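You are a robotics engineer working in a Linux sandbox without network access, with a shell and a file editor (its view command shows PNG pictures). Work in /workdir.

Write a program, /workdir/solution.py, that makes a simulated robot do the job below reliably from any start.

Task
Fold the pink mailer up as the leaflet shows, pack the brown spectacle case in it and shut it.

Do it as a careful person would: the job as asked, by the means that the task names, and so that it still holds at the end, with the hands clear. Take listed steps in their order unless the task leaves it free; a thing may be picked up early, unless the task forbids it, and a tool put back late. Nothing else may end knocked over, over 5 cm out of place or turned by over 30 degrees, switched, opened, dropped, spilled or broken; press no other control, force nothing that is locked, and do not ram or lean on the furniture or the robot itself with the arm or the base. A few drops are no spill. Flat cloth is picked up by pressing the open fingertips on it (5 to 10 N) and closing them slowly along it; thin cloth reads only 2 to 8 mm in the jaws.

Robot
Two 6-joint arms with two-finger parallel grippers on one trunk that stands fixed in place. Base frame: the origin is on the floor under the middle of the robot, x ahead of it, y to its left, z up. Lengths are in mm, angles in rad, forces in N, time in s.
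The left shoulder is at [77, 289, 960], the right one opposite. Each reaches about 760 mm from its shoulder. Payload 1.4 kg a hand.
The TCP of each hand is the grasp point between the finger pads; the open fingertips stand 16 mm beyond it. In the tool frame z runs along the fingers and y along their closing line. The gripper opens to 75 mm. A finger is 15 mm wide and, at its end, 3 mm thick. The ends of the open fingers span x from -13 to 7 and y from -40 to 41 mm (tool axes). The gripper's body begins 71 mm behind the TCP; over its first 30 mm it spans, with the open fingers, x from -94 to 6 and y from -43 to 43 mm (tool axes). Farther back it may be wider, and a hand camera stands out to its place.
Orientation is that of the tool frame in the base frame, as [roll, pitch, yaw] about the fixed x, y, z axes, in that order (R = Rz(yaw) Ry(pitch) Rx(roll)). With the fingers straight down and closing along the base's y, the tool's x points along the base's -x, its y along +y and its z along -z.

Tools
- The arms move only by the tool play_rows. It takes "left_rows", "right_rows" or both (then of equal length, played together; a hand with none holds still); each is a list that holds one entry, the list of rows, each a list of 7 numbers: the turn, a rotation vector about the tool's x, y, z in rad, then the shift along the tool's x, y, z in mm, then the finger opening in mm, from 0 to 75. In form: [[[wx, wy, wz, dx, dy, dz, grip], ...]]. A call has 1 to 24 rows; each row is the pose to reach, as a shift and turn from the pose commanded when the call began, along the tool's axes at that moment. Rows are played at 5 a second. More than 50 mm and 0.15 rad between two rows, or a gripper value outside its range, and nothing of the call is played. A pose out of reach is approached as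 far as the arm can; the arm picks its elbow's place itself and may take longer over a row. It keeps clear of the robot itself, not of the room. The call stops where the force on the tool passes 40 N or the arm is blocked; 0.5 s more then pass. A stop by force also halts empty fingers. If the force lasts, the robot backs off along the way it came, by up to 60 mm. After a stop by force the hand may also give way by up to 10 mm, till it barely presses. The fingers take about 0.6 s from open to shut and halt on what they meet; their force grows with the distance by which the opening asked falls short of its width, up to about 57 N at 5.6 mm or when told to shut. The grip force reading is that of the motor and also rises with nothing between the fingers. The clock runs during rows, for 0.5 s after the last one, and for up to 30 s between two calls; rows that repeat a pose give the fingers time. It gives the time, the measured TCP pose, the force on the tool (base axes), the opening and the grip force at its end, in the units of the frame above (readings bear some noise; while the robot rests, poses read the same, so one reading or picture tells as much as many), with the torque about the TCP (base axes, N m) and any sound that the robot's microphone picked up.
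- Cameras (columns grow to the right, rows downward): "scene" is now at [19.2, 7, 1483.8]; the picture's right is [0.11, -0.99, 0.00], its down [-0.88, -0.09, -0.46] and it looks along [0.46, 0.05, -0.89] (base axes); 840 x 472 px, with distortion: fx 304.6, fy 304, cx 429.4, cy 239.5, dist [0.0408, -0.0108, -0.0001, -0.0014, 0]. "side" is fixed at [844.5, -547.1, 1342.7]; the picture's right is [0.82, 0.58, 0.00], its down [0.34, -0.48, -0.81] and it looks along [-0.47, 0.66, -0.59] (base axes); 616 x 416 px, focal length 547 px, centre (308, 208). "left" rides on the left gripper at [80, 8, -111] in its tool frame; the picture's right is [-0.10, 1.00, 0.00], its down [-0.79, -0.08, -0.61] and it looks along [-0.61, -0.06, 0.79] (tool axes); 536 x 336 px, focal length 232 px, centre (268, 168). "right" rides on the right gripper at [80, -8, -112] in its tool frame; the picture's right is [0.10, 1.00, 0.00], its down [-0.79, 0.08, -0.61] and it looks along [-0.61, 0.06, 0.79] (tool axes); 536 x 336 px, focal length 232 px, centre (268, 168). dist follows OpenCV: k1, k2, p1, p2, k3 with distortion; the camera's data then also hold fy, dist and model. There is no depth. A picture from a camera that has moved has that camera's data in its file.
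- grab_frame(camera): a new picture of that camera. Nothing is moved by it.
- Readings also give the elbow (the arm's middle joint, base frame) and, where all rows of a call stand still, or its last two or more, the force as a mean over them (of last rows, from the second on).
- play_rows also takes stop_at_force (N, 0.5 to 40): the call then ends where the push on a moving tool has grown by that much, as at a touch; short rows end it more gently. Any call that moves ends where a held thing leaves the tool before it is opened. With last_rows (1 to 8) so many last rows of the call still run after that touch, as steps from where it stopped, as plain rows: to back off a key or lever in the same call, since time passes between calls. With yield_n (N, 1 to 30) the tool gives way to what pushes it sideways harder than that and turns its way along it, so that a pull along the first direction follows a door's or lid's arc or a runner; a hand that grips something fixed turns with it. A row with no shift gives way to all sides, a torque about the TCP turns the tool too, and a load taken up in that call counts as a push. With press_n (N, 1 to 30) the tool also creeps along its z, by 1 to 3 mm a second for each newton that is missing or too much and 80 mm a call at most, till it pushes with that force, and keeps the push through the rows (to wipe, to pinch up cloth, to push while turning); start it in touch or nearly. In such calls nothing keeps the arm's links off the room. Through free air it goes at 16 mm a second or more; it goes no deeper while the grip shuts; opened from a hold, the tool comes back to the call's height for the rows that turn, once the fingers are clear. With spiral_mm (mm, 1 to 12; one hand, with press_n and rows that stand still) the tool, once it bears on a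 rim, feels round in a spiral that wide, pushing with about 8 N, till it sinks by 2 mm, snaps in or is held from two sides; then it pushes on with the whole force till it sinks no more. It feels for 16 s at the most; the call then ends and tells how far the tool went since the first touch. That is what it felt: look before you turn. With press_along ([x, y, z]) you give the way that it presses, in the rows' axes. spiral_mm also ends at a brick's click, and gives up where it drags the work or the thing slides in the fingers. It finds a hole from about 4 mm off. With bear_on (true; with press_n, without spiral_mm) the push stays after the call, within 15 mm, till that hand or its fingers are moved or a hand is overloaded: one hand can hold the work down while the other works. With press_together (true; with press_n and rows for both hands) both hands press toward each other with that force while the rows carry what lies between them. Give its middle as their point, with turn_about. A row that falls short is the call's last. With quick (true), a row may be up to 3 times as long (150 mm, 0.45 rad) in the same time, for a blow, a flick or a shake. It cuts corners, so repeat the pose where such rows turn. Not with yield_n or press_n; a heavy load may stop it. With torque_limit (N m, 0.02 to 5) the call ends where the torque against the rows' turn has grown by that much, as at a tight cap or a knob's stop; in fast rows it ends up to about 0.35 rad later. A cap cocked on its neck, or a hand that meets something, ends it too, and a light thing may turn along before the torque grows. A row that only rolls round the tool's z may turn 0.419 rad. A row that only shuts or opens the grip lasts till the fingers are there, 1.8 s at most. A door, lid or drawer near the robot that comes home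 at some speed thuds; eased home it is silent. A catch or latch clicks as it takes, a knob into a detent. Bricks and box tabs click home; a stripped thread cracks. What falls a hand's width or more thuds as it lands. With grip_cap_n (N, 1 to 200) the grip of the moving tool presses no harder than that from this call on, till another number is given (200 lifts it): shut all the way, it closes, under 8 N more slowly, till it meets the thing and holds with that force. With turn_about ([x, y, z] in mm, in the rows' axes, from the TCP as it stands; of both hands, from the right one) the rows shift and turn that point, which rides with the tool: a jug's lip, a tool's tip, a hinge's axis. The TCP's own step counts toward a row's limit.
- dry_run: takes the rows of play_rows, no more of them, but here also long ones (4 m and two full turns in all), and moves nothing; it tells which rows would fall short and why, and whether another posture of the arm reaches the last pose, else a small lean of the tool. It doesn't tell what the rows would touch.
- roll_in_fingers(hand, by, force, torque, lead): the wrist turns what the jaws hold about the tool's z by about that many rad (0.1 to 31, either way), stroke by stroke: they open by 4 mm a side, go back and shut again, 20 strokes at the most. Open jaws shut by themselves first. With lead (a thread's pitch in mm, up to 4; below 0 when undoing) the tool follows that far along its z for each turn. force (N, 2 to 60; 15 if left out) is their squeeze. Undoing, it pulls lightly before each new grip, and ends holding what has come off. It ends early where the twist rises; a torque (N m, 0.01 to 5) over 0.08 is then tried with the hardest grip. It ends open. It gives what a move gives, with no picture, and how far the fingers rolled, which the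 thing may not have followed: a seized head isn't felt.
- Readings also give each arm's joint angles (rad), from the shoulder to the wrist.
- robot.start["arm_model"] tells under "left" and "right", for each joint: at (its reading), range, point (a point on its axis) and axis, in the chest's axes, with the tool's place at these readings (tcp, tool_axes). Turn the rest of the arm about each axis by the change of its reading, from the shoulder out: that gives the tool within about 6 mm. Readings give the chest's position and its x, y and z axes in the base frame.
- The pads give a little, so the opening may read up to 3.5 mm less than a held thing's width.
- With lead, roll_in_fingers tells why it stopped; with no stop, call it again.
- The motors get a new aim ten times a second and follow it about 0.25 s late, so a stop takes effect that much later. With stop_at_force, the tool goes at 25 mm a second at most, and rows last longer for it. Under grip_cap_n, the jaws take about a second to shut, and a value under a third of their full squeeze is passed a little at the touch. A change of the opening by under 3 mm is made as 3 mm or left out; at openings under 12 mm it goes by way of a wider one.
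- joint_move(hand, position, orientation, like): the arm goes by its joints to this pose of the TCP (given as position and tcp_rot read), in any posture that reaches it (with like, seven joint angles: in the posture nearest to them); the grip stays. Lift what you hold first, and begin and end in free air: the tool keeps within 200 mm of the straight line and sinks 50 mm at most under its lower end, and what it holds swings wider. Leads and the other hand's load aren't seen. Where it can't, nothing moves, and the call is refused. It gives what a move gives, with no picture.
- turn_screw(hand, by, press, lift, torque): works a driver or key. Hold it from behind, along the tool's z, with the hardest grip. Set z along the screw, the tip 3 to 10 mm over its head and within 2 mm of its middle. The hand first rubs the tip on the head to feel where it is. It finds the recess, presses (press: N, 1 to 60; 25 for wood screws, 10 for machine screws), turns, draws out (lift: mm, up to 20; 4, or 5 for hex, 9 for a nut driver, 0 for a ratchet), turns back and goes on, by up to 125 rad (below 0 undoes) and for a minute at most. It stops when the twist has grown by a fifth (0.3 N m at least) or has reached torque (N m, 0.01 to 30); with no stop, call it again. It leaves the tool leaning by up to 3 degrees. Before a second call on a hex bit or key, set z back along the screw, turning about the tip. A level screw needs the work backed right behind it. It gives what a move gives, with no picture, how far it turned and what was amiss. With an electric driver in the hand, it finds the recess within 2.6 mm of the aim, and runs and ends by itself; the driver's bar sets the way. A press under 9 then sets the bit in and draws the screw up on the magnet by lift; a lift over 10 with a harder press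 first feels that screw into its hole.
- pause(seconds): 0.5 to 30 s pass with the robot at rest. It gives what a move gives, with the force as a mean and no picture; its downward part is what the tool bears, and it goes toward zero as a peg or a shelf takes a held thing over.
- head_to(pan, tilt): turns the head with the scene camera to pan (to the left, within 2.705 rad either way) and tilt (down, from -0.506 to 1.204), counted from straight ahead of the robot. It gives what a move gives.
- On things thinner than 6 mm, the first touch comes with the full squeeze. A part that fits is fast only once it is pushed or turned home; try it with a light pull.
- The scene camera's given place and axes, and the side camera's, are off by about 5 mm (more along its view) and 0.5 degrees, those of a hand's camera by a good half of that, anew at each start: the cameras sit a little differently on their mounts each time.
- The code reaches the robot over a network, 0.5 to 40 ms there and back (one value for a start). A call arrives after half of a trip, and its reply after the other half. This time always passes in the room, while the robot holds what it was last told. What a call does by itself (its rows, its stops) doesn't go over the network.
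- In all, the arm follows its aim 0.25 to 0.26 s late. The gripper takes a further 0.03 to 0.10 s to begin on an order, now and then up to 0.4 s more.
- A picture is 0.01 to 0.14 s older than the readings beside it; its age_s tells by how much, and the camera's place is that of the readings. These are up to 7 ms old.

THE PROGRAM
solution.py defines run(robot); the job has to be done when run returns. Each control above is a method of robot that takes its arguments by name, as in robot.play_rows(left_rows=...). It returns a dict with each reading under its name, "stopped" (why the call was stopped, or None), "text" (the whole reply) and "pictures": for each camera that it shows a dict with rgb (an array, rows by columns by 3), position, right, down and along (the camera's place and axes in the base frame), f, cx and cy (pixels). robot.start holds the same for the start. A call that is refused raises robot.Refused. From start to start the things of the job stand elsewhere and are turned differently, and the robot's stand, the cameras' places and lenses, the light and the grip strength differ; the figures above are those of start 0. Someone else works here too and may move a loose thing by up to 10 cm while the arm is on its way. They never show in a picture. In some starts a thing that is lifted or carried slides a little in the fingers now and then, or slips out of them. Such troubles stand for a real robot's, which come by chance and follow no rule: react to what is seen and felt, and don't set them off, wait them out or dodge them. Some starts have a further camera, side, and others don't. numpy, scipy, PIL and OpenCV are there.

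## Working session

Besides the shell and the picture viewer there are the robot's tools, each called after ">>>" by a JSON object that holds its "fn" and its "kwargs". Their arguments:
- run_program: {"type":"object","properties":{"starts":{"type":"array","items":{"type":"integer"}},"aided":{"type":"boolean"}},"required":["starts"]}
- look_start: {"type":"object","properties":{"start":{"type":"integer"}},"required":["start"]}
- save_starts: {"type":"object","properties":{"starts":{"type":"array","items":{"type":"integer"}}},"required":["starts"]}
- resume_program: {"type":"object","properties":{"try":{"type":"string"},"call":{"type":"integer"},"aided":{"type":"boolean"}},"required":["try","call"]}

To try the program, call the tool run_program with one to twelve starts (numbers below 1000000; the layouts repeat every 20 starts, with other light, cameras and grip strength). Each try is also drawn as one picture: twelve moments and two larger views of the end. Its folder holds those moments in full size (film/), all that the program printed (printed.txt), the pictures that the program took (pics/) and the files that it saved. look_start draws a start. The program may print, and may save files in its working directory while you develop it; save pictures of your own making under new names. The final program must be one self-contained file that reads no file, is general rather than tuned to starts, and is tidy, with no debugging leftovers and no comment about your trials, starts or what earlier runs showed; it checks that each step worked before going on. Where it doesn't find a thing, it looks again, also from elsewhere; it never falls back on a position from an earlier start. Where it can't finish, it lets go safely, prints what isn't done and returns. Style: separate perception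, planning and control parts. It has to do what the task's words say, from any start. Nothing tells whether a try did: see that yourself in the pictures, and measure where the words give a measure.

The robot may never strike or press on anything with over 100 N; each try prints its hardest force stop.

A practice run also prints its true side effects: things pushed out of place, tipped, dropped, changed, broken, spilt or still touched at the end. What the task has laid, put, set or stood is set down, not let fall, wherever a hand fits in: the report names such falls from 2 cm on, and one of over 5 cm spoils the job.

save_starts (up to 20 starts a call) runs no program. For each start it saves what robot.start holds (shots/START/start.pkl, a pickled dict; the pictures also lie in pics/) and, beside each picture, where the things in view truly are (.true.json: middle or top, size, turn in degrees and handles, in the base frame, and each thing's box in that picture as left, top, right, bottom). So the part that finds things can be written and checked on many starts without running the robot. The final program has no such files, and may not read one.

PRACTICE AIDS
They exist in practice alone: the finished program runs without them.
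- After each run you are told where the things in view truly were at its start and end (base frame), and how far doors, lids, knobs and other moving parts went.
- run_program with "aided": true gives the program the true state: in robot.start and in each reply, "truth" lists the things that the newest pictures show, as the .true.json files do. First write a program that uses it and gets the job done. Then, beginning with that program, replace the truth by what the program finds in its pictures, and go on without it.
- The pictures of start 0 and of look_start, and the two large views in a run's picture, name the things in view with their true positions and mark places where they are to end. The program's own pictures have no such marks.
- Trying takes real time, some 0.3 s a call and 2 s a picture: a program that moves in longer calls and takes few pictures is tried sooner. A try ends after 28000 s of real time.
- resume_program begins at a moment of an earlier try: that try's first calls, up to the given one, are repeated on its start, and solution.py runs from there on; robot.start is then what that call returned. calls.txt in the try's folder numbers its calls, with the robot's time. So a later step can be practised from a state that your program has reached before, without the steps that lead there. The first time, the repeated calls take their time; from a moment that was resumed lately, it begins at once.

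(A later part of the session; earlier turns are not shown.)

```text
truly, parts that move: pink mailer left wall top turns from 90 (shut) to 0 (open) degrees: 0 at the start, 0 to 0 on the way, 0 at the end; pink mailer left inner wall turns from 90 (shut) to 0 (open) degrees: 0 at the start, 0 to 0 on the way, 0 at the end; pink mailer left outer wall turns from 90 (shut) to 0 (open) degrees: -0 at the start, -0 to -0 on the way, -0 at the end; pink mailer right front ear turns from 90 (shut) to 0 (open) degrees: -0 at the start, -0 to -0 on the way, -0 at the end; pink mailer left front ear turns from 90 (shut) to 0 (open) degrees: -0 at the start, -0 to -0 on the way, -0 at the end; pink mailer front wall turns from 90 (shut) to 0 (open) degrees: -0 at the start, -0 to -0 on the way, -0 at the end; pink mailer left back ear turns from 90 (shut) to 0 (open) degrees: 0 at the start, 0 to 0 on the way, 0 at the end; pink mailer right outer wall turns from 90 (shut) to 0 (open) degrees: -0 at the start, -0 to -0 on the way, -0 at the end
fetch_case: the case isn't in the jaws
fetch_case: the case is out of reach
fetch_case: the case is out of reach
fetch_case: the case is out of reach
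fetch_case: the case is out of reach
The job isn't done: the case can't be set aside.

start 99: the program ran to its end; ended at 1245 s after 701 calls; force stops 0; side effects: none; picture: runs/145_start99/film.png
truly, at the start (base frame, mm): pink mailer middle [254.0, 58.0, 741.0], turned -42.0 degrees; brown spectacle case middle [520.0, -126.0, 756.0], turned -69.0 degrees; pink mailer inside top [257.0, 61.0, 743.0], turned -42.0 degrees; pink mailer lid middle [362.0, 180.0, 741.0], turned to 0.0 degrees (shut 90.0, open 0.0); pink mailer back wall middle [308.0, 120.0, 741.0], turned to -0.0 degrees (shut 90.0, open 0.0); pink mailer tuck flap middle [413.0, 237.0, 741.0], turned to -0.0 degrees (shut 90.0, open 0.0); pink mailer left lid wing middle [284.0, 251.0, 741.0], turned to 0.0 degrees (shut 90.0, open 0.0); pink mailer right lid wing middle [442.0, 111.0, 741.0], turned to 0.0 degrees (shut 90.0, open 0.0); pink mailer left back ear middle [218.0, 198.0, 741.0], turned to 0.0 degrees (shut 90.0, open 0.0); pink mailer right back ear middle [397.0, 39.0, 741.0], turned to 0.0 degrees (shut 90.0, open 0.0); pink mailer left outer wall middle [161.0, 140.0, 741.0], turned to -0.0 degrees (shut 90.0, open 0.0); pink mailer left wall top middle [139.0, 159.0, 741.0], turned to 0.0 degrees (shut 90.0, open 0.0); pink mailer right outer wall middle [347.0, -24.0, 741.0], turned to 0.0 degrees (shut 90.0, open 0.0); pink mailer left inner wall middle [118.0, 178.0, 741.0], turned to 0.0 degrees (shut 90.0, open 0.0); pink mailer right wall top middle [368.0, -43.0, 741.0], turned to 0.0 degrees (shut 90.0, open 0.0); leaflet middle [492.0, 442.0, 873.0], turned -28.0 degrees
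truly, at the end (base frame, mm): pink mailer middle [384.0, 2.0, 741.0], turned -89.0 degrees; brown spectacle case middle [389.0, 1.0, 759.0], turned -87.0 degrees; pink mailer inside top [388.0, 2.0, 743.0], turned -89.0 degrees; leaflet middle [492.0, 442.0, 873.0], turned -28.0 degrees; pink mailer right wall top middle [386.0, -94.0, 792.0], turned to 90.8 degrees (shut 90.0, open 0.0); pink mailer left wall top middle [382.0, 97.0, 792.0], turned to 91.3 degrees (shut 90.0, open 0.0); pink mailer right front ear middle [353.0, -94.0, 766.0], turned to 89.5 degrees (shut 90.0, open 0.0); pink mailer left front ear middle [350.0, 96.0, 766.0], turned to 89.5 degrees (shut 90.0, open 0.0); pink mailer right outer wall middle [386.0, -97.0, 767.0], turned to 89.4 degrees (shut 90.0, open 0.0); pink mailer left outer wall middle [382.0, 100.0, 767.0], turned to 89.4 degrees (shut 90.0, open 0.0); pink mailer right inner wall middle [386.0, -90.0, 767.0], turned to 88.4 degrees (shut 90.0, open 0.0); pink mailer right lid wing middle [385.0, -83.0, 772.0], turned to 96.8 degrees (shut 90.0, open 0.0); pink mailer left inner wall middle [382.0, 93.0, 767.0], turned to 87.9 degrees (shut 90.0, open 0.0); pink mailer left lid wing middle [382.0, 86.0, 772.0], turned to 97.3 degrees (shut 90.0, open 0.0); pink mailer right back ear middle [417.0, -93.0, 765.0], turned to 89.5 degrees (shut 90.0, open 0.0); pink mailer left back ear middle [413.0, 97.0, 765.0], turned to 89.5 degrees (shut 90.0, open 0.0)
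truly, parts that move: pink mailer lid turns from 90 (shut) to 0 (open) degrees: 0 at the start, -4.5 to 91 on the way, 91 at the end; pink mailer back wall turns from 90 (shut) to 0 (open) degrees: -0 at the start, -0.1 to 144.1 on the way, 91.4 at the end; pink mailer tuck flap turns from 90 (shut) to 0 (open) degrees: -0 at the start, -0 to 123.6 on the way, 88.5 at the end; pink mailer left lid wing turns from 90 (shut) to 0 (open) degrees: 0 at the start, -0.8 to 172 on the way, 97.3 at the end; pink mailer right lid wing turns from 90 (shut) to 0 (open) degrees: 0 at the start, 0 to 172 on the way, 96.8 at the end; pink mailer left back ear turns from 90 (shut) to 0 (open) degrees: 0 at the start, -20.9 to 158.4 on the way, 89.5 at the end; pink mailer right back ear turns from 90 (shut) to 0 (open) degrees: 0 at the start, -7.1 to 155.3 on the way, 89.5 at the end; pink mailer left outer wall turns from 90 (shut) to 0 (open) degrees: -0 at the start, -6.8 to 90.5 on the way, 89.4 at the end
The case is packed and the mailer is shut.

start 101: the program ran to its end; ended at 1201 s after 678 calls; force stops 0; side effects: none; picture: runs/145_start101/film.png
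truly, at the start (base frame, mm): pink mailer middle [473.0, 84.0, 741.0], turned -68.0 degrees; brown spectacle case middle [722.0, -31.0, 756.0], turned -129.0 degrees; pink mailer inside top [477.0, 85.0, 743.0], turned -68.0 degrees; pink mailer right front ear middle [442.0, -57.0, 741.0], turned to -0.0 degrees (shut 90.0, open 0.0); pink mailer left front ear middle [354.0, 165.0, 741.0], turned to -0.0 degrees (shut 90.0, open 0.0); pink mailer front wall middle [397.0, 54.0, 741.0], turned to 0.0 degrees (shut 90.0, open 0.0); pink mailer left outer wall middle [428.0, 199.0, 741.0], turned to -0.0 degrees (shut 90.0, open 0.0); pink mailer left wall top middle [417.0, 226.0, 741.0], turned to 0.0 degrees (shut 90.0, open 0.0); pink mailer left inner wall middle [407.0, 252.0, 741.0], turned to 0.0 degrees (shut 90.0, open 0.0); pink mailer right outer wall middle [519.0, -31.0, 741.0], turned to -0.0 degrees (shut 90.0, open 0.0); pink mailer right wall top middle [529.0, -58.0, 741.0], turned to 0.0 degrees (shut 90.0, open 0.0); pink mailer right inner wall middle [540.0, -85.0, 741.0], turned to 0.0 degrees (shut 90.0, open 0.0); pink mailer left back ear middle [505.0, 225.0, 741.0], turned to 0.0 degrees (shut 90.0, open 0.0); pink mailer back wall middle [550.0, 114.0, 741.0], turned to -0.0 degrees (shut 90.0, open 0.0); pink mailer right back ear middle [592.0, 2.0, 741.0], turned to 0.0 degrees (shut 90.0, open 0.0); pink mailer left lid wing middle [587.0, 242.0, 741.0], turned to 0.0 degrees (shut 90.0, open 0.0)
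truly, at the end (base frame, mm): pink mailer middle [398.0, 54.0, 741.0], turned -82.0 degrees; brown spectacle case middle [409.0, 55.0, 759.0], turned -83.0 degrees; pink mailer inside top [402.0, 55.0, 743.0], turned -82.0 degrees; pink mailer left wall top middle [385.0, 149.0, 792.0], turned to 91.8 degrees (shut 90.0, open 0.0); pink mailer left front ear middle [353.0, 144.0, 766.0], turned to 89.5 degrees (shut 90.0, open 0.0); pink mailer left outer wall middle [385.0, 152.0, 767.0], turned to 89.5 degrees (shut 90.0, open 0.0); pink mailer left inner wall middle [386.0, 145.0, 767.0], turned to 87.4 degrees (shut 90.0, open 0.0); pink mailer left lid wing middle [386.0, 138.0, 772.0], turned to 97.6 degrees (shut 90.0, open 0.0); pink mailer left back ear middle [416.0, 153.0, 765.0], turned to 89.5 degrees (shut 90.0, open 0.0); pink mailer lid middle [398.0, 55.0, 790.0], turned to 91.1 degrees (shut 90.0, open 0.0); pink mailer front wall middle [342.0, 47.0, 767.0], turned to 89.2 degrees (shut 90.0, open 0.0); pink mailer tuck flap middle [345.0, 47.0, 766.0], turned to 88.4 degrees (shut 90.0, open 0.0); pink mailer right front ear middle [379.0, -44.0, 766.0], turned to 89.5 degrees (shut 90.0, open 0.0); pink mailer right wall top middle [411.0, -40.0, 793.0], turned to 89.3 degrees (shut 90.0, open 0.0); pink mailer back wall middle [453.0, 62.0, 767.0], turned to 91.3 degrees (shut 90.0, open 0.0); pink mailer right outer wall middle [411.0, -43.0, 767.0], turned to 89.4 degrees (shut 90.0, open 0.0)
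truly, parts that move: pink mailer right front ear turns from 90 (shut) to 0 (open) degrees: -0 at the start, -51.4 to 158.4 on the way, 89.5 at the end; pink mailer left front ear turns from 90 (shut) to 0 (open) degrees: -0 at the start, -51.4 to 169.7 on the way, 89.5 at the end; pink mailer front wall turns from 90 (shut) to 0 (open) degrees: 0 at the start, 0 to 153.4 on the way, 89.2 at the end; pink mailer left outer wall turns from 90 (shut) to 0 (open) degrees: -0 at the start, -2.6 to 90.5 on the way, 89.5 at the end; pink mailer left wall top turns from 90 (shut) to 0 (open) degrees: 0 at the start, -0.1 to 99.1 on the way, 91.8 at the end; pink mailer left inner wall turns from 90 (shut) to 0 (open) degrees: 0 at the start, -0.1 to 106.3 on the way, 87.4 at the end; pink mailer right outer wall turns from 90 (shut) to 0 (open) degrees: -0 at the start, -0.1 to 91.2 on the way, 89.4 at the end; pink mailer right wall top turns from 90 (shut) to 0 (open) degrees: 0 at the start, -0.1 to 99.1 on the way, 89.3 at the end
The case is packed and the mailer is shut.

start 102: the program ran to its end; ended at 1263 s after 712 calls; force stops 0; side effects: none; picture: runs/145_start102/film.png
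truly, at the start (base frame, mm): pink mailer middle [283.0, 103.0, 741.0], turned -9.0 degrees; brown spectacle case middle [575.0, -129.0, 756.0], turned -60.0 degrees; pink mailer inside top [284.0, 107.0, 743.0], turned -9.0 degrees; pink mailer back wall middle [296.0, 185.0, 741.0], turned to -0.0 degrees (shut 90.0, open 0.0); pink mailer lid middle [308.0, 264.0, 741.0], turned to -0.0 degrees (shut 90.0, open 0.0); pink mailer right lid wing middle [412.0, 250.0, 741.0], turned to 0.0 degrees (shut 90.0, open 0.0); pink mailer right back ear middle [414.0, 165.0, 741.0], turned to 0.0 degrees (shut 90.0, open 0.0); pink mailer tuck flap middle [320.0, 340.0, 741.0], turned to -0.0 degrees (shut 90.0, open 0.0); pink mailer left lid wing middle [204.0, 281.0, 741.0], turned to 0.0 degrees (shut 90.0, open 0.0); pink mailer left back ear middle [177.0, 201.0, 741.0], turned to 0.0 degrees (shut 90.0, open 0.0); pink mailer right outer wall middle [406.0, 85.0, 741.0], turned to -0.0 degrees (shut 90.0, open 0.0); pink mailer right wall top middle [434.0, 80.0, 741.0], turned to 0.0 degrees (shut 90.0, open 0.0); pink mailer left outer wall middle [161.0, 122.0, 741.0], turned to -0.0 degrees (shut 90.0, open 0.0); pink mailer right inner wall middle [462.0, 76.0, 741.0], turned to 0.0 degrees (shut 90.0, open 0.0); pink mailer front wall middle [271.0, 22.0, 741.0], turned to 0.0 degrees (shut 90.0, open 0.0); pink mailer left wall top middle [132.0, 126.0, 741.0], turned to 0.0 degrees (shut 90.0, open 0.0)
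truly, at the end (base frame, mm): pink mailer middle [387.0, 5.0, 741.0], turned -88.0 degrees; brown spectacle case middle [394.0, 5.0, 759.0], turned 94.0 degrees; pink mailer inside top [391.0, 5.0, 743.0], turned -88.0 degrees; pink mailer left wall top middle [385.0, 100.0, 793.0], turned to 89.7 degrees (shut 90.0, open 0.0); leaflet middle [583.0, 359.0, 873.0], turned -46.0 degrees; pink mailer right wall top middle [390.0, -90.0, 793.0], turned to 89.0 degrees (shut 90.0, open 0.0); pink mailer left front ear middle [353.0, 99.0, 766.0], turned to 89.5 degrees (shut 90.0, open 0.0); pink mailer right front ear middle [358.0, -91.0, 766.0], turned to 89.5 degrees (shut 90.0, open 0.0); pink mailer left outer wall middle [385.0, 104.0, 767.0], turned to 89.4 degrees (shut 90.0, open 0.0); pink mailer right outer wall middle [390.0, -93.0, 767.0], turned to 89.4 degrees (shut 90.0, open 0.0); pink mailer left inner wall middle [385.0, 96.0, 768.0], turned to 89.5 degrees (shut 90.0, open 0.0); pink mailer right inner wall middle [390.0, -86.0, 768.0], turned to 90.2 degrees (shut 90.0, open 0.0); pink mailer left lid wing middle [385.0, 90.0, 772.0], turned to 97.6 degrees (shut 90.0, open 0.0); pink mailer right lid wing middle [389.0, -79.0, 772.0], turned to 98.1 degrees (shut 90.0, open 0.0); pink mailer left back ear middle [416.0, 101.0, 765.0], turned to 89.5 degrees (shut 90.0, open 0.0); pink mailer right back ear middle [421.0, -89.0, 765.0], turned to 89.5 degrees (shut 90.0, open 0.0)
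truly, parts that move: pink mailer back wall turns from 90 (shut) to 0 (open) degrees: -0 at the start, -0.2 to 144 on the way, 91.3 at the end; pink mailer lid turns from 90 (shut) to 0 (open) degrees: -0 at the start, -4.5 to 91.1 on the way, 91.1 at the end; pink mailer right lid wing turns from 90 (shut) to 0 (open) degrees: 0 at the start, 0 to 172 on the way, 98.1 at the end; pink mailer right back ear turns from 90 (shut) to 0 (open) degrees: 0 at the start, -6.8 to 158.3 on the way, 89.5 at the end; pink mailer tuck flap turns from 90 (shut) to 0 (open) degrees: -0 at the start, -0 to 127.8 on the way, 88.4 at the end; pink mailer left lid wing turns from 90 (shut) to 0 (open) degrees: 0 at the start, 0 to 172 on the way, 97.6 at the end; pink mailer left back ear turns from 90 (shut) to 0 (open) degrees: 0 at the start, -20.7 to 158.5 on the way, 89.5 at the end; pink mailer right outer wall turns from 90 (shut) to 0 (open) degrees: -0 at the start, -0.1 to 91 on the way, 89.4 at the end
fetch_case: the case isn't in the jaws
The case is packed and the mailer is shut.

start 104: the program ran to its end; ended at 1267 s after 724 calls; force stops 0; side effects: none; picture: runs/145_start104/film.png
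truly, at the start (base frame, mm): pink mailer middle [247.0, 118.0, 741.0], turned -42.0 degrees; brown spectacle case middle [552.0, -35.0, 756.0], turned -73.0 degrees; pink mailer inside top [250.0, 121.0, 743.0], turned -42.0 degrees; pink mailer left lid wing middle [279.0, 311.0, 741.0], turned to 0.0 degrees (shut 90.0, open 0.0); pink mailer lid middle [356.0, 239.0, 741.0], turned to -0.0 degrees (shut 90.0, open 0.0); pink mailer left back ear middle [213.0, 258.0, 741.0], turned to 0.0 degrees (shut 90.0, open 0.0); pink mailer back wall middle [302.0, 179.0, 741.0], turned to -0.0 degrees (shut 90.0, open 0.0); pink mailer tuck flap middle [408.0, 295.0, 741.0], turned to -0.0 degrees (shut 90.0, open 0.0); pink mailer left outer wall middle [155.0, 202.0, 741.0], turned to -0.0 degrees (shut 90.0, open 0.0); pink mailer left wall top middle [134.0, 221.0, 741.0], turned to 0.0 degrees (shut 90.0, open 0.0); pink mailer right lid wing middle [435.0, 169.0, 741.0], turned to 0.0 degrees (shut 90.0, open 0.0); pink mailer left inner wall middle [113.0, 240.0, 741.0], turned to 0.0 degrees (shut 90.0, open 0.0); pink mailer right back ear middle [390.0, 98.0, 741.0], turned to 0.0 degrees (shut 90.0, open 0.0); leaflet middle [518.0, 439.0, 873.0], turned -47.0 degrees; pink mailer front wall middle [192.0, 58.0, 741.0], turned to 0.0 degrees (shut 90.0, open 0.0); pink mailer right outer wall middle [339.0, 35.0, 741.0], turned to -0.0 degrees (shut 90.0, open 0.0)
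truly, at the end (base frame, mm): pink mailer middle [385.0, 11.0, 741.0], turned -87.0 degrees; brown spectacle case middle [394.0, 12.0, 759.0], turned -85.0 degrees; pink mailer inside top [389.0, 11.0, 743.0], turned -87.0 degrees; leaflet middle [518.0, 439.0, 873.0], turned -47.0 degrees; pink mailer left wall top middle [381.0, 106.0, 792.0], turned to 90.7 degrees (shut 90.0, open 0.0); pink mailer left outer wall middle [381.0, 110.0, 767.0], turned to 89.4 degrees (shut 90.0, open 0.0); pink mailer right wall top middle [389.0, -84.0, 793.0], turned to 89.6 degrees (shut 90.0, open 0.0); pink mailer right front ear middle [357.0, -85.0, 766.0], turned to 89.5 degrees (shut 90.0, open 0.0); pink mailer left inner wall middle [381.0, 103.0, 767.0], turned to 88.5 degrees (shut 90.0, open 0.0); pink mailer left lid wing middle [381.0, 94.0, 772.0], turned to 102.0 degrees (shut 90.0, open 0.0); pink mailer right outer wall middle [390.0, -87.0, 767.0], turned to 89.4 degrees (shut 90.0, open 0.0); pink mailer left back ear middle [412.0, 108.0, 765.0], turned to 89.5 degrees (shut 90.0, open 0.0); pink mailer right inner wall middle [389.0, -80.0, 768.0], turned to 89.6 degrees (shut 90.0, open 0.0); pink mailer right lid wing middle [389.0, -73.0, 772.0], turned to 97.5 degrees (shut 90.0, open 0.0); pink mailer right back ear middle [421.0, -82.0, 765.0], turned to 89.5 degrees (shut 90.0, open 0.0); pink mailer front wall middle [328.0, 9.0, 767.0], turned to 89.2 degrees (shut 90.0, open 0.0)
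truly, parts that move: pink mailer left lid wing turns from 90 (shut) to 0 (open) degrees: 0 at the start, 0 to 172 on the way, 102 at the end; pink mailer lid turns from 90 (shut) to 0 (open) degrees: -0 at the start, -4.9 to 91.1 on the way, 91.1 at the end; pink mailer left back ear turns from 90 (shut) to 0 (open) degrees: 0 at the start, -21.3 to 156.7 on the way, 89.5 at the end; pink mailer back wall turns from 90 (shut) to 0 (open) degrees: -0 at the start, -0.1 to 144.4 on the way, 91.3 at the end; pink mailer tuck flap turns from 90 (shut) to 0 (open) degrees: -0 at the start, -0 to 117.7 on the way, 88.4 at the end; pink mailer left outer wall turns from 90 (shut) to 0 (open) degrees: -0 at the start, -3.2 to 90.5 on the way, 89.4 at the end; pink mailer left wall top turns from 90 (shut) to 0 (open) degrees: 0 at the start, -0.5 to 98.7 on the way, 90.7 at the end; pink mailer right lid wing turns from 90 (shut) to 0 (open) degrees: 0 at the start, 0 to 172 on the way, 97.5 at the end
The case is packed and the mailer is shut.

start 106: the program ran to its end; ended at 1305 s after 745 calls; force stops 0; side effects: none; picture: runs/145_start106/film.png
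truly, at the start (base frame, mm): pink mailer middle [375.0, 155.0, 741.0], turned -53.0 degrees; brown spectacle case middle [625.0, 82.0, 756.0], turned -34.0 degrees; pink mailer inside top [379.0, 157.0, 743.0], turned -53.0 degrees; pink mailer left back ear middle [368.0, 299.0, 741.0], turned to 0.0 degrees (shut 90.0, open 0.0); pink mailer left wall top middle [283.0, 277.0, 741.0], turned to 0.0 degrees (shut 90.0, open 0.0); pink mailer left inner wall middle [266.0, 300.0, 741.0], turned to 0.0 degrees (shut 90.0, open 0.0); pink mailer left outer wall middle [301.0, 254.0, 741.0], turned to -0.0 degrees (shut 90.0, open 0.0); pink mailer left lid wing middle [443.0, 338.0, 741.0], turned to 0.0 degrees (shut 90.0, open 0.0); pink mailer left front ear middle [239.0, 202.0, 741.0], turned to -0.0 degrees (shut 90.0, open 0.0); pink mailer back wall middle [441.0, 204.0, 741.0], turned to -0.0 degrees (shut 90.0, open 0.0); pink mailer lid middle [505.0, 253.0, 741.0], turned to -0.0 degrees (shut 90.0, open 0.0); pink mailer front wall middle [310.0, 106.0, 741.0], turned to 0.0 degrees (shut 90.0, open 0.0); pink mailer tuck flap middle [567.0, 299.0, 741.0], turned to -0.0 degrees (shut 90.0, open 0.0); pink mailer right back ear middle [512.0, 108.0, 741.0], turned to 0.0 degrees (shut 90.0, open 0.0); pink mailer right outer wall middle [450.0, 56.0, 741.0], turned to -0.0 degrees (shut 90.0, open 0.0); pink mailer right lid wing middle [570.0, 169.0, 741.0], turned to 0.0 degrees (shut 90.0, open 0.0)
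truly, at the end (base frame, mm): pink mailer middle [396.0, 52.0, 741.0], turned -84.0 degrees; brown spectacle case middle [402.0, 53.0, 759.0], turned 98.0 degrees; pink mailer inside top [400.0, 53.0, 743.0], turned -84.0 degrees; pink mailer left wall top middle [385.0, 147.0, 792.0], turned to 92.4 degrees (shut 90.0, open 0.0); pink mailer left front ear middle [353.0, 143.0, 766.0], turned to 89.5 degrees (shut 90.0, open 0.0); pink mailer left outer wall middle [385.0, 150.0, 767.0], turned to 89.5 degrees (shut 90.0, open 0.0); pink mailer left inner wall middle [386.0, 143.0, 767.0], turned to 86.8 degrees (shut 90.0, open 0.0); pink mailer left lid wing middle [386.0, 136.0, 772.0], turned to 97.0 degrees (shut 90.0, open 0.0); pink mailer left back ear middle [417.0, 150.0, 765.0], turned to 89.5 degrees (shut 90.0, open 0.0); pink mailer lid middle [397.0, 52.0, 790.0], turned to 91.1 degrees (shut 90.0, open 0.0); pink mailer front wall middle [340.0, 46.0, 767.0], turned to 89.1 degrees (shut 90.0, open 0.0); pink mailer tuck flap middle [343.0, 46.0, 766.0], turned to 88.4 degrees (shut 90.0, open 0.0); pink mailer right front ear middle [375.0, -46.0, 766.0], turned to 89.5 degrees (shut 90.0, open 0.0); pink mailer right wall top middle [407.0, -42.0, 793.0], turned to 88.6 degrees (shut 90.0, open 0.0); pink mailer right outer wall middle [407.0, -46.0, 767.0], turned to 89.4 degrees (shut 90.0, open 0.0); pink mailer back wall middle [452.0, 59.0, 767.0], turned to 91.3 degrees (shut 90.0, open 0.0)
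truly, parts that move: pink mailer left back ear turns from 90 (shut) to 0 (open) degrees: 0 at the start, -21.9 to 155.8 on the way, 89.5 at the end; pink mailer left wall top turns from 90 (shut) to 0 (open) degrees: 0 at the start, 0 to 106.2 on the way, 92.4 at the end; pink mailer left inner wall turns from 90 (shut) to 0 (open) degrees: 0 at the start, -5.7 to 108.8 on the way, 86.8 at the end; pink mailer left outer wall turns from 90 (shut) to 0 (open) degrees: -0 at the start, -3.2 to 90.5 on the way, 89.5 at the end; pink mailer left lid wing turns from 90 (shut) to 0 (open) degrees: 0 at the start, 0 to 172 on the way, 97 at the end; pink mailer left front ear turns from 90 (shut) to 0 (open) degrees: -0 at the start, -71.1 to 172 on the way, 89.5 at the end; pink mailer back wall turns from 90 (shut) to 0 (open) degrees: -0 at the start, -0.2 to 144.4 on the way, 91.3 at the end; pink mailer lid turns from 90 (shut) to 0 (open) degrees: -0 at the start, -4.6 to 91.1 on the way, 91.1 at the end
The case is packed and the mailer is shut.

start 109: the program ran to its end; ended at 1336 s after 771 calls; force stops 0; side effects: none; picture: runs/145_start109/film.png
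truly, at the start (base frame, mm): pink mailer middle [378.0, 250.0, 741.0], turned -15.0 degrees; brown spectacle case middle [622.0, -6.0, 756.0], turned -87.0 degrees; pink mailer inside top [379.0, 253.0, 743.0], turned -15.0 degrees; pink mailer left back ear middle [283.0, 358.0, 741.0], turned to 0.0 degrees (shut 90.0, open 0.0); pink mailer left outer wall middle [258.0, 282.0, 741.0], turned to -0.0 degrees (shut 90.0, open 0.0); pink mailer left wall top middle [230.0, 289.0, 741.0], turned to 0.0 degrees (shut 90.0, open 0.0); pink mailer left lid wing middle [318.0, 435.0, 741.0], turned to 0.0 degrees (shut 90.0, open 0.0); pink mailer left inner wall middle [203.0, 296.0, 741.0], turned to 0.0 degrees (shut 90.0, open 0.0); pink mailer back wall middle [399.0, 329.0, 741.0], turned to -0.0 degrees (shut 90.0, open 0.0); pink mailer lid middle [420.0, 406.0, 741.0], turned to -0.0 degrees (shut 90.0, open 0.0); pink mailer left front ear middle [241.0, 202.0, 741.0], turned to -0.0 degrees (shut 90.0, open 0.0); pink mailer front wall middle [357.0, 171.0, 741.0], turned to 0.0 degrees (shut 90.0, open 0.0); pink mailer tuck flap middle [440.0, 481.0, 741.0], turned to -0.0 degrees (shut 90.0, open 0.0); pink mailer right back ear middle [514.0, 297.0, 741.0], turned to 0.0 degrees (shut 90.0, open 0.0); pink mailer right lid wing middle [522.0, 381.0, 741.0], turned to 0.0 degrees (shut 90.0, open 0.0); pink mailer right outer wall middle [497.0, 217.0, 741.0], turned to -0.0 degrees (shut 90.0, open 0.0)
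truly, at the end (base frame, mm): pink mailer middle [433.0, 116.0, 741.0], turned -79.0 degrees; brown spectacle case middle [440.0, 119.0, 759.0], turned -75.0 degrees; pink mailer inside top [437.0, 117.0, 743.0], turned -79.0 degrees; pink mailer left wall top middle [415.0, 210.0, 792.0], turned to 92.2 degrees (shut 90.0, open 0.0); pink mailer left front ear middle [383.0, 203.0, 766.0], turned to 89.5 degrees (shut 90.0, open 0.0); pink mailer left outer wall middle [414.0, 213.0, 767.0], turned to 89.5 degrees (shut 90.0, open 0.0); pink mailer left inner wall middle [415.0, 206.0, 767.0], turned to 87.0 degrees (shut 90.0, open 0.0); pink mailer left lid wing middle [416.0, 199.0, 772.0], turned to 97.0 degrees (shut 90.0, open 0.0); pink mailer left back ear middle [445.0, 216.0, 765.0], turned to 89.5 degrees (shut 90.0, open 0.0); pink mailer lid middle [433.0, 116.0, 790.0], turned to 91.1 degrees (shut 90.0, open 0.0); pink mailer front wall middle [377.0, 105.0, 767.0], turned to 89.2 degrees (shut 90.0, open 0.0); pink mailer tuck flap middle [380.0, 106.0, 766.0], turned to 88.3 degrees (shut 90.0, open 0.0); pink mailer back wall middle [488.0, 127.0, 767.0], turned to 91.3 degrees (shut 90.0, open 0.0); leaflet middle [625.0, 530.0, 873.0], turned -35.0 degrees; pink mailer right wall top middle [451.0, 23.0, 793.0], turned to 89.0 degrees (shut 90.0, open 0.0); pink mailer right lid wing middle [449.0, 33.0, 772.0], turned to 96.6 degrees (shut 90.0, open 0.0)
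truly, parts that move: pink mailer left back ear turns from 90 (shut) to 0 (open) degrees: 0 at the start, -22.7 to 158 on the way, 89.5 at the end; pink mailer left outer wall turns from 90 (shut) to 0 (open) degrees: -0 at the start, -1.2 to 90.5 on the way, 89.5 at the end; pink mailer left wall top turns from 90 (shut) to 0 (open) degrees: 0 at the start, 0 to 105.9 on the way, 92.2 at the end; pink mailer left lid wing turns from 90 (shut) to 0 (open) degrees: 0 at the start, 0 to 172 on the way, 97 at the end; pink mailer left inner wall turns from 90 (shut) to 0 (open) degrees: 0 at the start, -5.3 to 108.1 on the way, 87 at the end; pink mailer back wall turns from 90 (shut) to 0 (open) degrees: -0 at the start, -0.2 to 144.7 on the way, 91.3 at the end; pink mailer lid turns from 90 (shut) to 0 (open) degrees: -0 at the start, -5.2 to 91.1 on the way, 91.1 at the end; pink mailer left front ear turns from 90 (shut) to 0 (open) degrees: -0 at the start, -76.5 to 172 on the way, 89.5 at the end
The case is packed and the mailer is shut.

start 100: the program ran to its end; ended at 1374 s after 805 calls; force stops 0; side effects: none; picture: runs/145_start100/film.png
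truly, at the start (base frame, mm): pink mailer middle [401.0, 27.0, 741.0], turned -80.0 degrees; brown spectacle case middle [606.0, -123.0, 756.0], turned -175.0 degrees; pink mailer inside top [405.0, 28.0, 743.0], turned -80.0 degrees; pink mailer right front ear middle [342.0, -105.0, 741.0], turned to -0.0 degrees (shut 90.0, open 0.0); pink mailer left front ear middle [301.0, 131.0, 741.0], turned to -0.0 degrees (shut 90.0, open 0.0); pink mailer right outer wall middle [423.0, -95.0, 741.0], turned to -0.0 degrees (shut 90.0, open 0.0); pink mailer left outer wall middle [380.0, 149.0, 741.0], turned to -0.0 degrees (shut 90.0, open 0.0); pink mailer right wall top middle [428.0, -123.0, 741.0], turned to 0.0 degrees (shut 90.0, open 0.0); pink mailer left wall top middle [375.0, 178.0, 741.0], turned to 0.0 degrees (shut 90.0, open 0.0); pink mailer right inner wall middle [433.0, -151.0, 741.0], turned to 0.0 degrees (shut 90.0, open 0.0); pink mailer left inner wall middle [370.0, 206.0, 741.0], turned to 0.0 degrees (shut 90.0, open 0.0); pink mailer front wall middle [321.0, 13.0, 741.0], turned to 0.0 degrees (shut 90.0, open 0.0); pink mailer left back ear middle [460.0, 159.0, 741.0], turned to 0.0 degrees (shut 90.0, open 0.0); pink mailer right back ear middle [501.0, -77.0, 741.0], turned to 0.0 degrees (shut 90.0, open 0.0); pink mailer back wall middle [482.0, 41.0, 741.0], turned to -0.0 degrees (shut 90.0, open 0.0); pink mailer left lid wing middle [544.0, 159.0, 741.0], turned to 0.0 degrees (shut 90.0, open 0.0)
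truly, at the end (base frame, mm): pink mailer middle [388.0, -10.0, 741.0], turned -90.0 degrees; brown spectacle case middle [394.0, -13.0, 759.0], turned -87.0 degrees; pink mailer inside top [392.0, -10.0, 743.0], turned -90.0 degrees; pink mailer left wall top middle [388.0, 85.0, 792.0], turned to 90.7 degrees (shut 90.0, open 0.0); pink mailer left front ear middle [355.0, 85.0, 766.0], turned to 89.5 degrees (shut 90.0, open 0.0); pink mailer right wall top middle [389.0, -105.0, 793.0], turned to 88.1 degrees (shut 90.0, open 0.0); pink mailer left outer wall middle [388.0, 88.0, 767.0], turned to 89.4 degrees (shut 90.0, open 0.0); pink mailer right front ear middle [356.0, -105.0, 766.0], turned to 89.5 degrees (shut 90.0, open 0.0); pink mailer left inner wall middle [388.0, 81.0, 767.0], turned to 88.5 degrees (shut 90.0, open 0.0); pink mailer left lid wing middle [387.0, 74.0, 772.0], turned to 98.9 degrees (shut 90.0, open 0.0); pink mailer right outer wall middle [389.0, -109.0, 767.0], turned to 89.4 degrees (shut 90.0, open 0.0); pink mailer left back ear middle [419.0, 85.0, 765.0], turned to 89.5 degrees (shut 90.0, open 0.0); pink mailer right inner wall middle [389.0, -101.0, 768.0], turned to 91.1 degrees (shut 90.0, open 0.0); pink mailer right lid wing middle [388.0, -94.0, 772.0], turned to 98.7 degrees (shut 90.0, open 0.0); pink mailer right back ear middle [420.0, -105.0, 765.0], turned to 89.5 degrees (shut 90.0, open 0.0); pink mailer front wall middle [331.0, -10.0, 767.0], turned to 89.0 degrees (shut 90.0, open 0.0)
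truly, parts that move: pink mailer right front ear turns from 90 (shut) to 0 (open) degrees: -0 at the start, -73 to 154.2 on the way, 89.5 at the end; pink mailer left front ear turns from 90 (shut) to 0 (open) degrees: -0 at the start, -77.5 to 172 on the way, 89.5 at the end; pink mailer right outer wall turns from 90 (shut) to 0 (open) degrees: -0 at the start, -0.1 to 93.2 on the way, 89.4 at the end; pink mailer left outer wall turns from 90 (shut) to 0 (open) degrees: -0 at the start, -6 to 90.5 on the way, 89.4 at the end; pink mailer right wall top turns from 90 (shut) to 0 (open) degrees: 0 at the start, -0.1 to 90.9 on the way, 88.1 at the end; pink mailer left wall top turns from 90 (shut) to 0 (open) degrees: 0 at the start, -1 to 99.1 on the way, 90.7 at the end; pink mailer right inner wall turns from 90 (shut) to 0 (open) degrees: 0 at the start, -0.2 to 122 on the way, 91.1 at the end; pink mailer left inner wall turns from 90 (shut) to 0 (open) degrees: 0 at the start, -0.4 to 108.1 on the way, 88.5 at the end
close_side_wall: the right wall isn't in the jaws
The case is packed and the mailer is shut.
```

View /workdir/runs/145_start98/film.png

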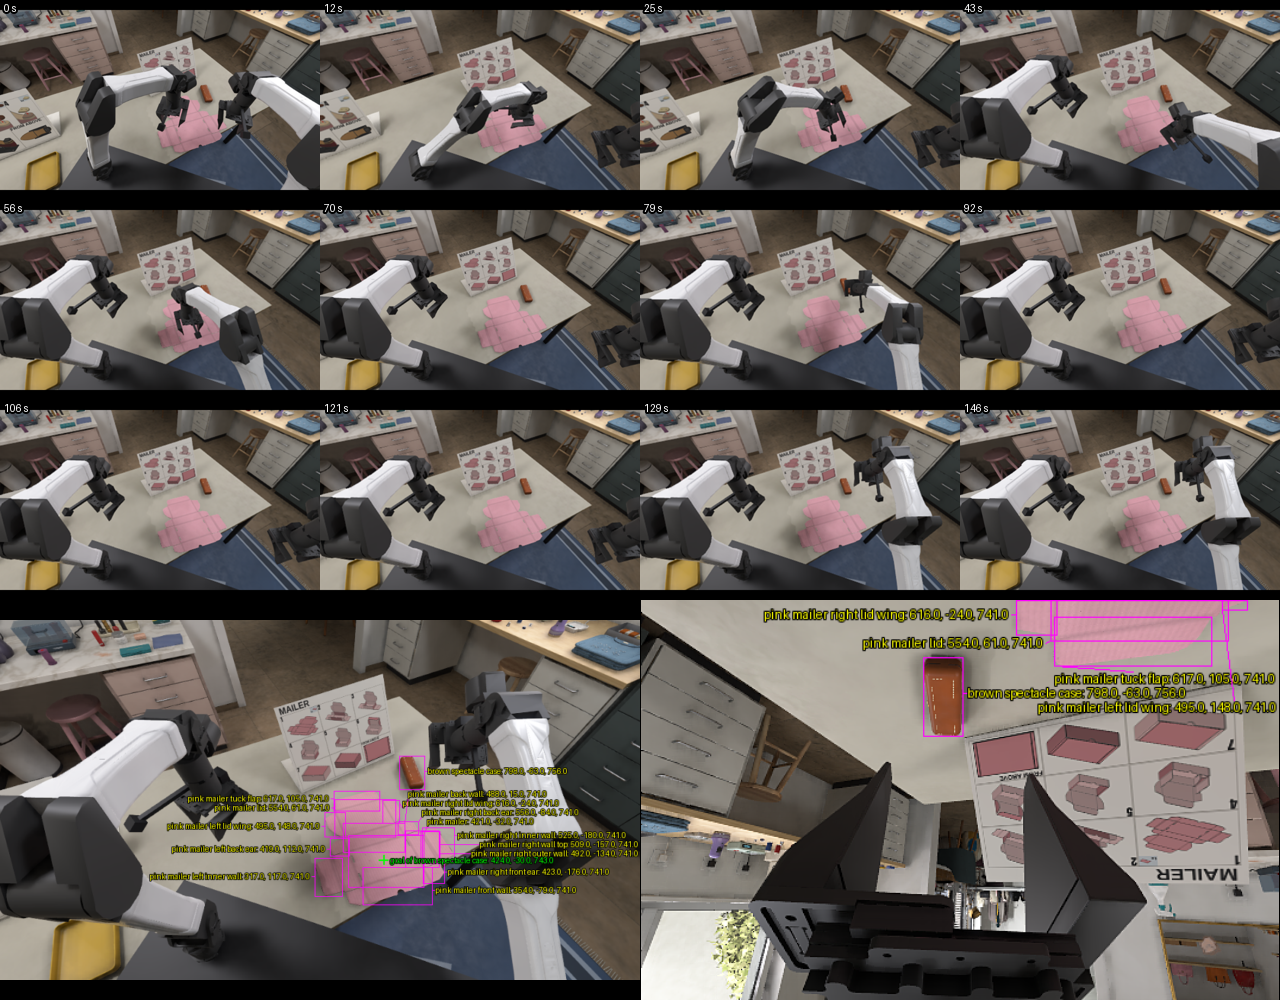

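View /workdir/runs/145_start100/film.png

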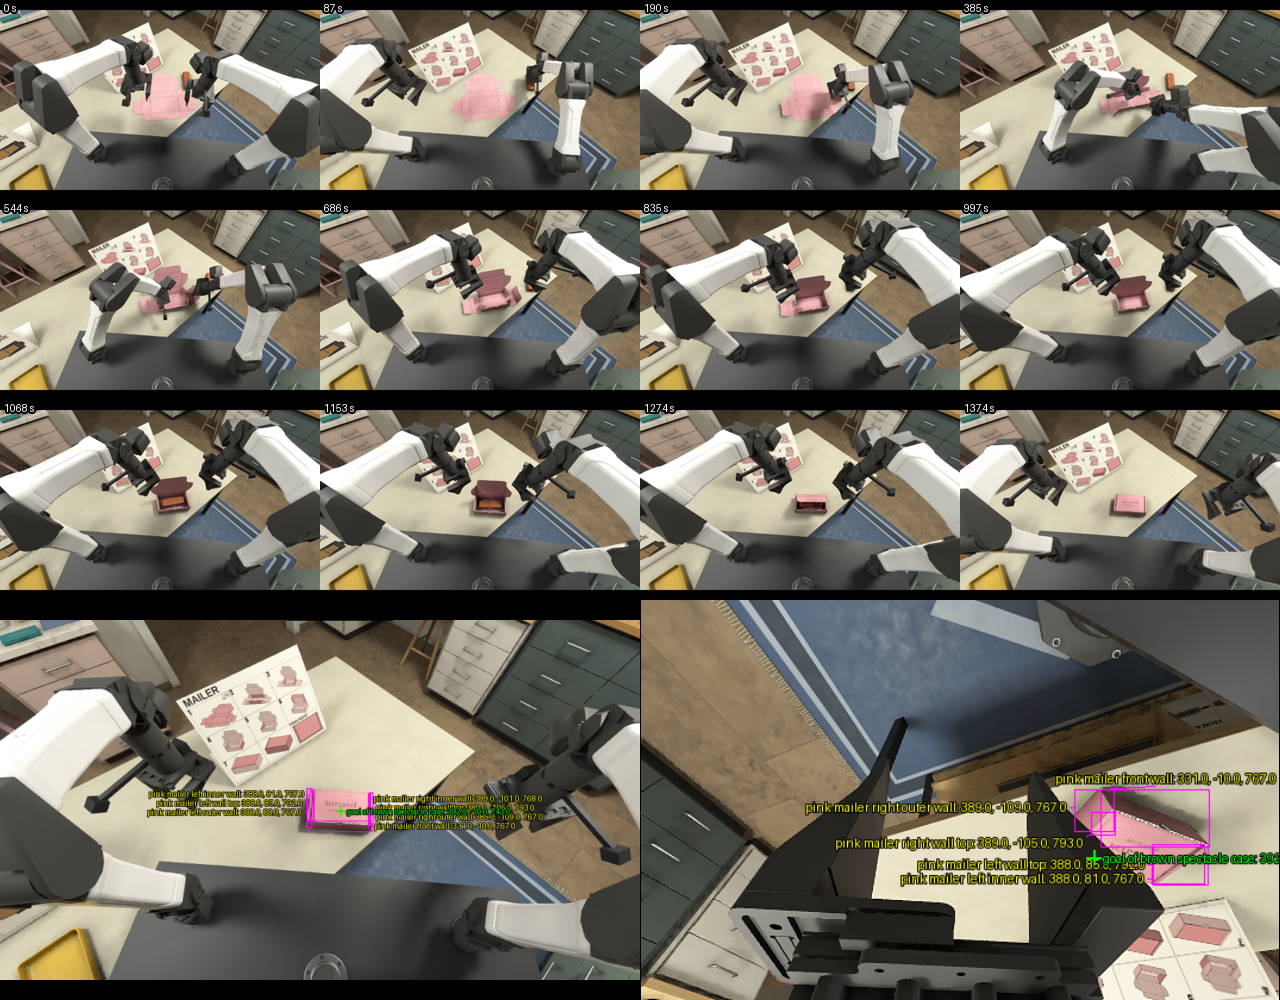

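```bash
cd /workdir; cp solution.py dev/solution_145.py; tail -32 runs/145_start98/calls.txt | cut -c1-200; cat src/p3_arm.py
```

```text
46 81.0 s play_rows
47 84.7 s play_rows
48 86.7 s play_rows
49 87.4 s joint_move
50 88.2 s joint_move
51 91.9 s play_rows
52 91.9 s grab_frame
53 96.7 s play_rows
54 96.8 s grab_frame
55 100.3 s play_rows
56 101.1 s joint_move
57 102.1 s joint_move
58 106.5 s play_rows
59 106.5 s grab_frame
60 111.3 s play_rows
61 111.3 s grab_frame
62 114.9 s play_rows
63 115.7 s joint_move
64 116.8 s joint_move
65 121.1 s play_rows
66 121.1 s grab_frame
67 125.9 s play_rows
68 125.9 s grab_frame
69 129.5 s play_rows
70 130.2 s joint_move
71 131.2 s joint_move
72 135.6 s play_rows
73 135.6 s grab_frame
74 140.4 s play_rows
75 140.4 s grab_frame
76 144.0 s play_rows
77 145.9 s play_rows

# ------------------------------------------------------------------ the arms' model

SIDES = {"left": 1, "right": -1}
OPEN = 75.0
TIP = np.array([2.0, 0, 16])
TIP_EDGE = np.array([8.0, 0, 16])
APEXES = np.array([[4.3, -40.2, 16], [4.3, 40.2, 16]])
STIFFNESS = np.array([80, 80, 80, 10, 10, 10.0])
BACKLASH = np.radians([0.14, 0.05, 0.03, 0.04, 0.07, 0.05])


class Trouble(Exception):
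    """A step of the job can't be done."""


class Arm:
    """Kinematics of one arm, with the errors that its own camera has shown."""
    JOINTS = [0, 1, 3, 4, 5, 6]
    ERROR_SPREAD = np.array([0.8, 0.8, 0.8, 2, 2, 4, 0.3, 0.3, 0.3, 2, 2, 4])

    def __init__(self, start, side):
        model = start["arm_model"][side]
        chest = pose(np.array(start["chest axes"]).T, start["chest position"])
        self.side = side
        self.home = np.array(model["at"])[self.JOINTS]
        self.ranges = np.array(model["range"])[self.JOINTS].T
        self.limits = self.ranges + [[0.05, 0.05, 0.2, 0.05, 0.05, 0.05], [-0.05] * 6]
        self.points = apply(chest, np.array(model["point"])[self.JOINTS])
        self.axes = [unit(chest[:3, :3] @ model["axis"][j]) for j in self.JOINTS]
        tool = Rotation.from_matrix(np.array(model["tool_axes"]).T).as_matrix()
        self.tool = chest @ pose(tool, model["tcp"])
        self.errors = np.zeros(len(self.ERROR_SPREAD))
        self.mount = inverse(read_pose(start, side)) @ camera_pose(start["pictures"][side])

    def chain(self, joints):
        """The tool's pose, and a point on each joint's axis with its direction."""
        frame, points, axes = np.eye(4), [], []
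        for point, axis, angle in zip(self.points, self.axes, joints - self.home):
            points.append(apply(frame, point))
            axes.append(frame[:3, :3] @ axis)
            step = rotation(axis * angle)
            frame = frame @ pose(step, point - step @ point)
        return frame @ self.tool, np.array(points), np.array(axes)

    def jacobian(self, joints, point=0 * X):
        frame, points, axes = self.chain(joints)
        return frame, np.vstack([np.cross(axes, apply(frame, point) - points).T, axes.T])

    def true_pose(self, joints):
        return self.chain(joints + np.radians(self.errors[:6]))[0]

    def true_mount(self):
        return self.mount @ nudge(self.errors[6:])

    def true_camera(self, joints):
        return self.true_pose(joints) @ self.true_mount()

    def solve(self, goal, joints, true=True, point=0 * X, lever=200.0):
        """The joint readings nearest to the given ones for a pose, and by how much they miss.

        The miss is that of a point of the hand, with its turn counted at the end of a lever.
        """
        weights, limits = np.repeat([1, lever], 3), self.limits if true else self.ranges
        for _ in range(40):
            frame, jacobian = self.jacobian(joints + true * np.radians(self.errors[:6]), point)
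            miss = weights * np.r_[apply(goal, point) - apply(frame, point),
                                   rotation_vector(goal[:3, :3] @ frame[:3, :3].T)]
            jacobian, stopped = jacobian * weights[:, None], np.zeros(6, bool)
            for _ in range(3):
                step = np.linalg.solve(jacobian.T @ jacobian + np.diag(25 + 1e9 * stopped), jacobian.T @ miss)
                stopped |= np.where(step < 0, joints <= limits[0], joints >= limits[1])
            if np.abs(step).max() < 5e-5:
                break
            joints = np.clip(joints + step * min(1, 0.4 / np.abs(step).max()), *limits)
        return joints, np.linalg.norm(miss)

    def reach(self, goal, point, joints):
        """The joint readings for a pose; at the arm's limits the hand turns a little about the point."""
        joints, miss = self.solve(goal, joints, point=point)
        if miss > 0.5:
            joints, miss = self.solve(goal, joints, point=point, lever=8)
        if miss > 3:
            raise Trouble(f"the {self.side} hand can't reach its place")
        return joints

    def read_joints(self, reading):
        joints = np.array(reading[f"{self.side}_joint angles"])[self.JOINTS]
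        return self.solve(read_pose(reading, self.side), joints, true=False)[0]


def read_pose(reading, side):
    return pose(Rotation.from_euler("xyz", reading[f"{side}_tcp_rot"]).as_matrix(),
                reading[f"{side}_position"])


def camera_pose(picture):
    axes = np.c_[picture["right"], picture["down"], picture["along"]]
    return pose(Rotation.from_matrix(axes).as_matrix(), picture["position"])


def finger_corners(side, opening):
    """The hull of one finger in the tool's frame; side is +1 or -1 along its y."""
    sections = ((16, -2, 2.5), (0, -15, 6), (-20, -33, 14), (-40, -59, 22), (-56, -92, 28))
    return np.array([(x, side * (opening / 2 + y), z)
                     for z, back, thick in sections for x in (back, 8) for y in (0, thick)])


PALM = np.array([(x, y, z) for x in (-100, 10) for y in (-45, 45) for z in (-56, -90)])
CAMERA_BODY = np.array([(x, y, z) for x in (55, 100) for y in (-30, 30) for z in (-84, -135)])
```

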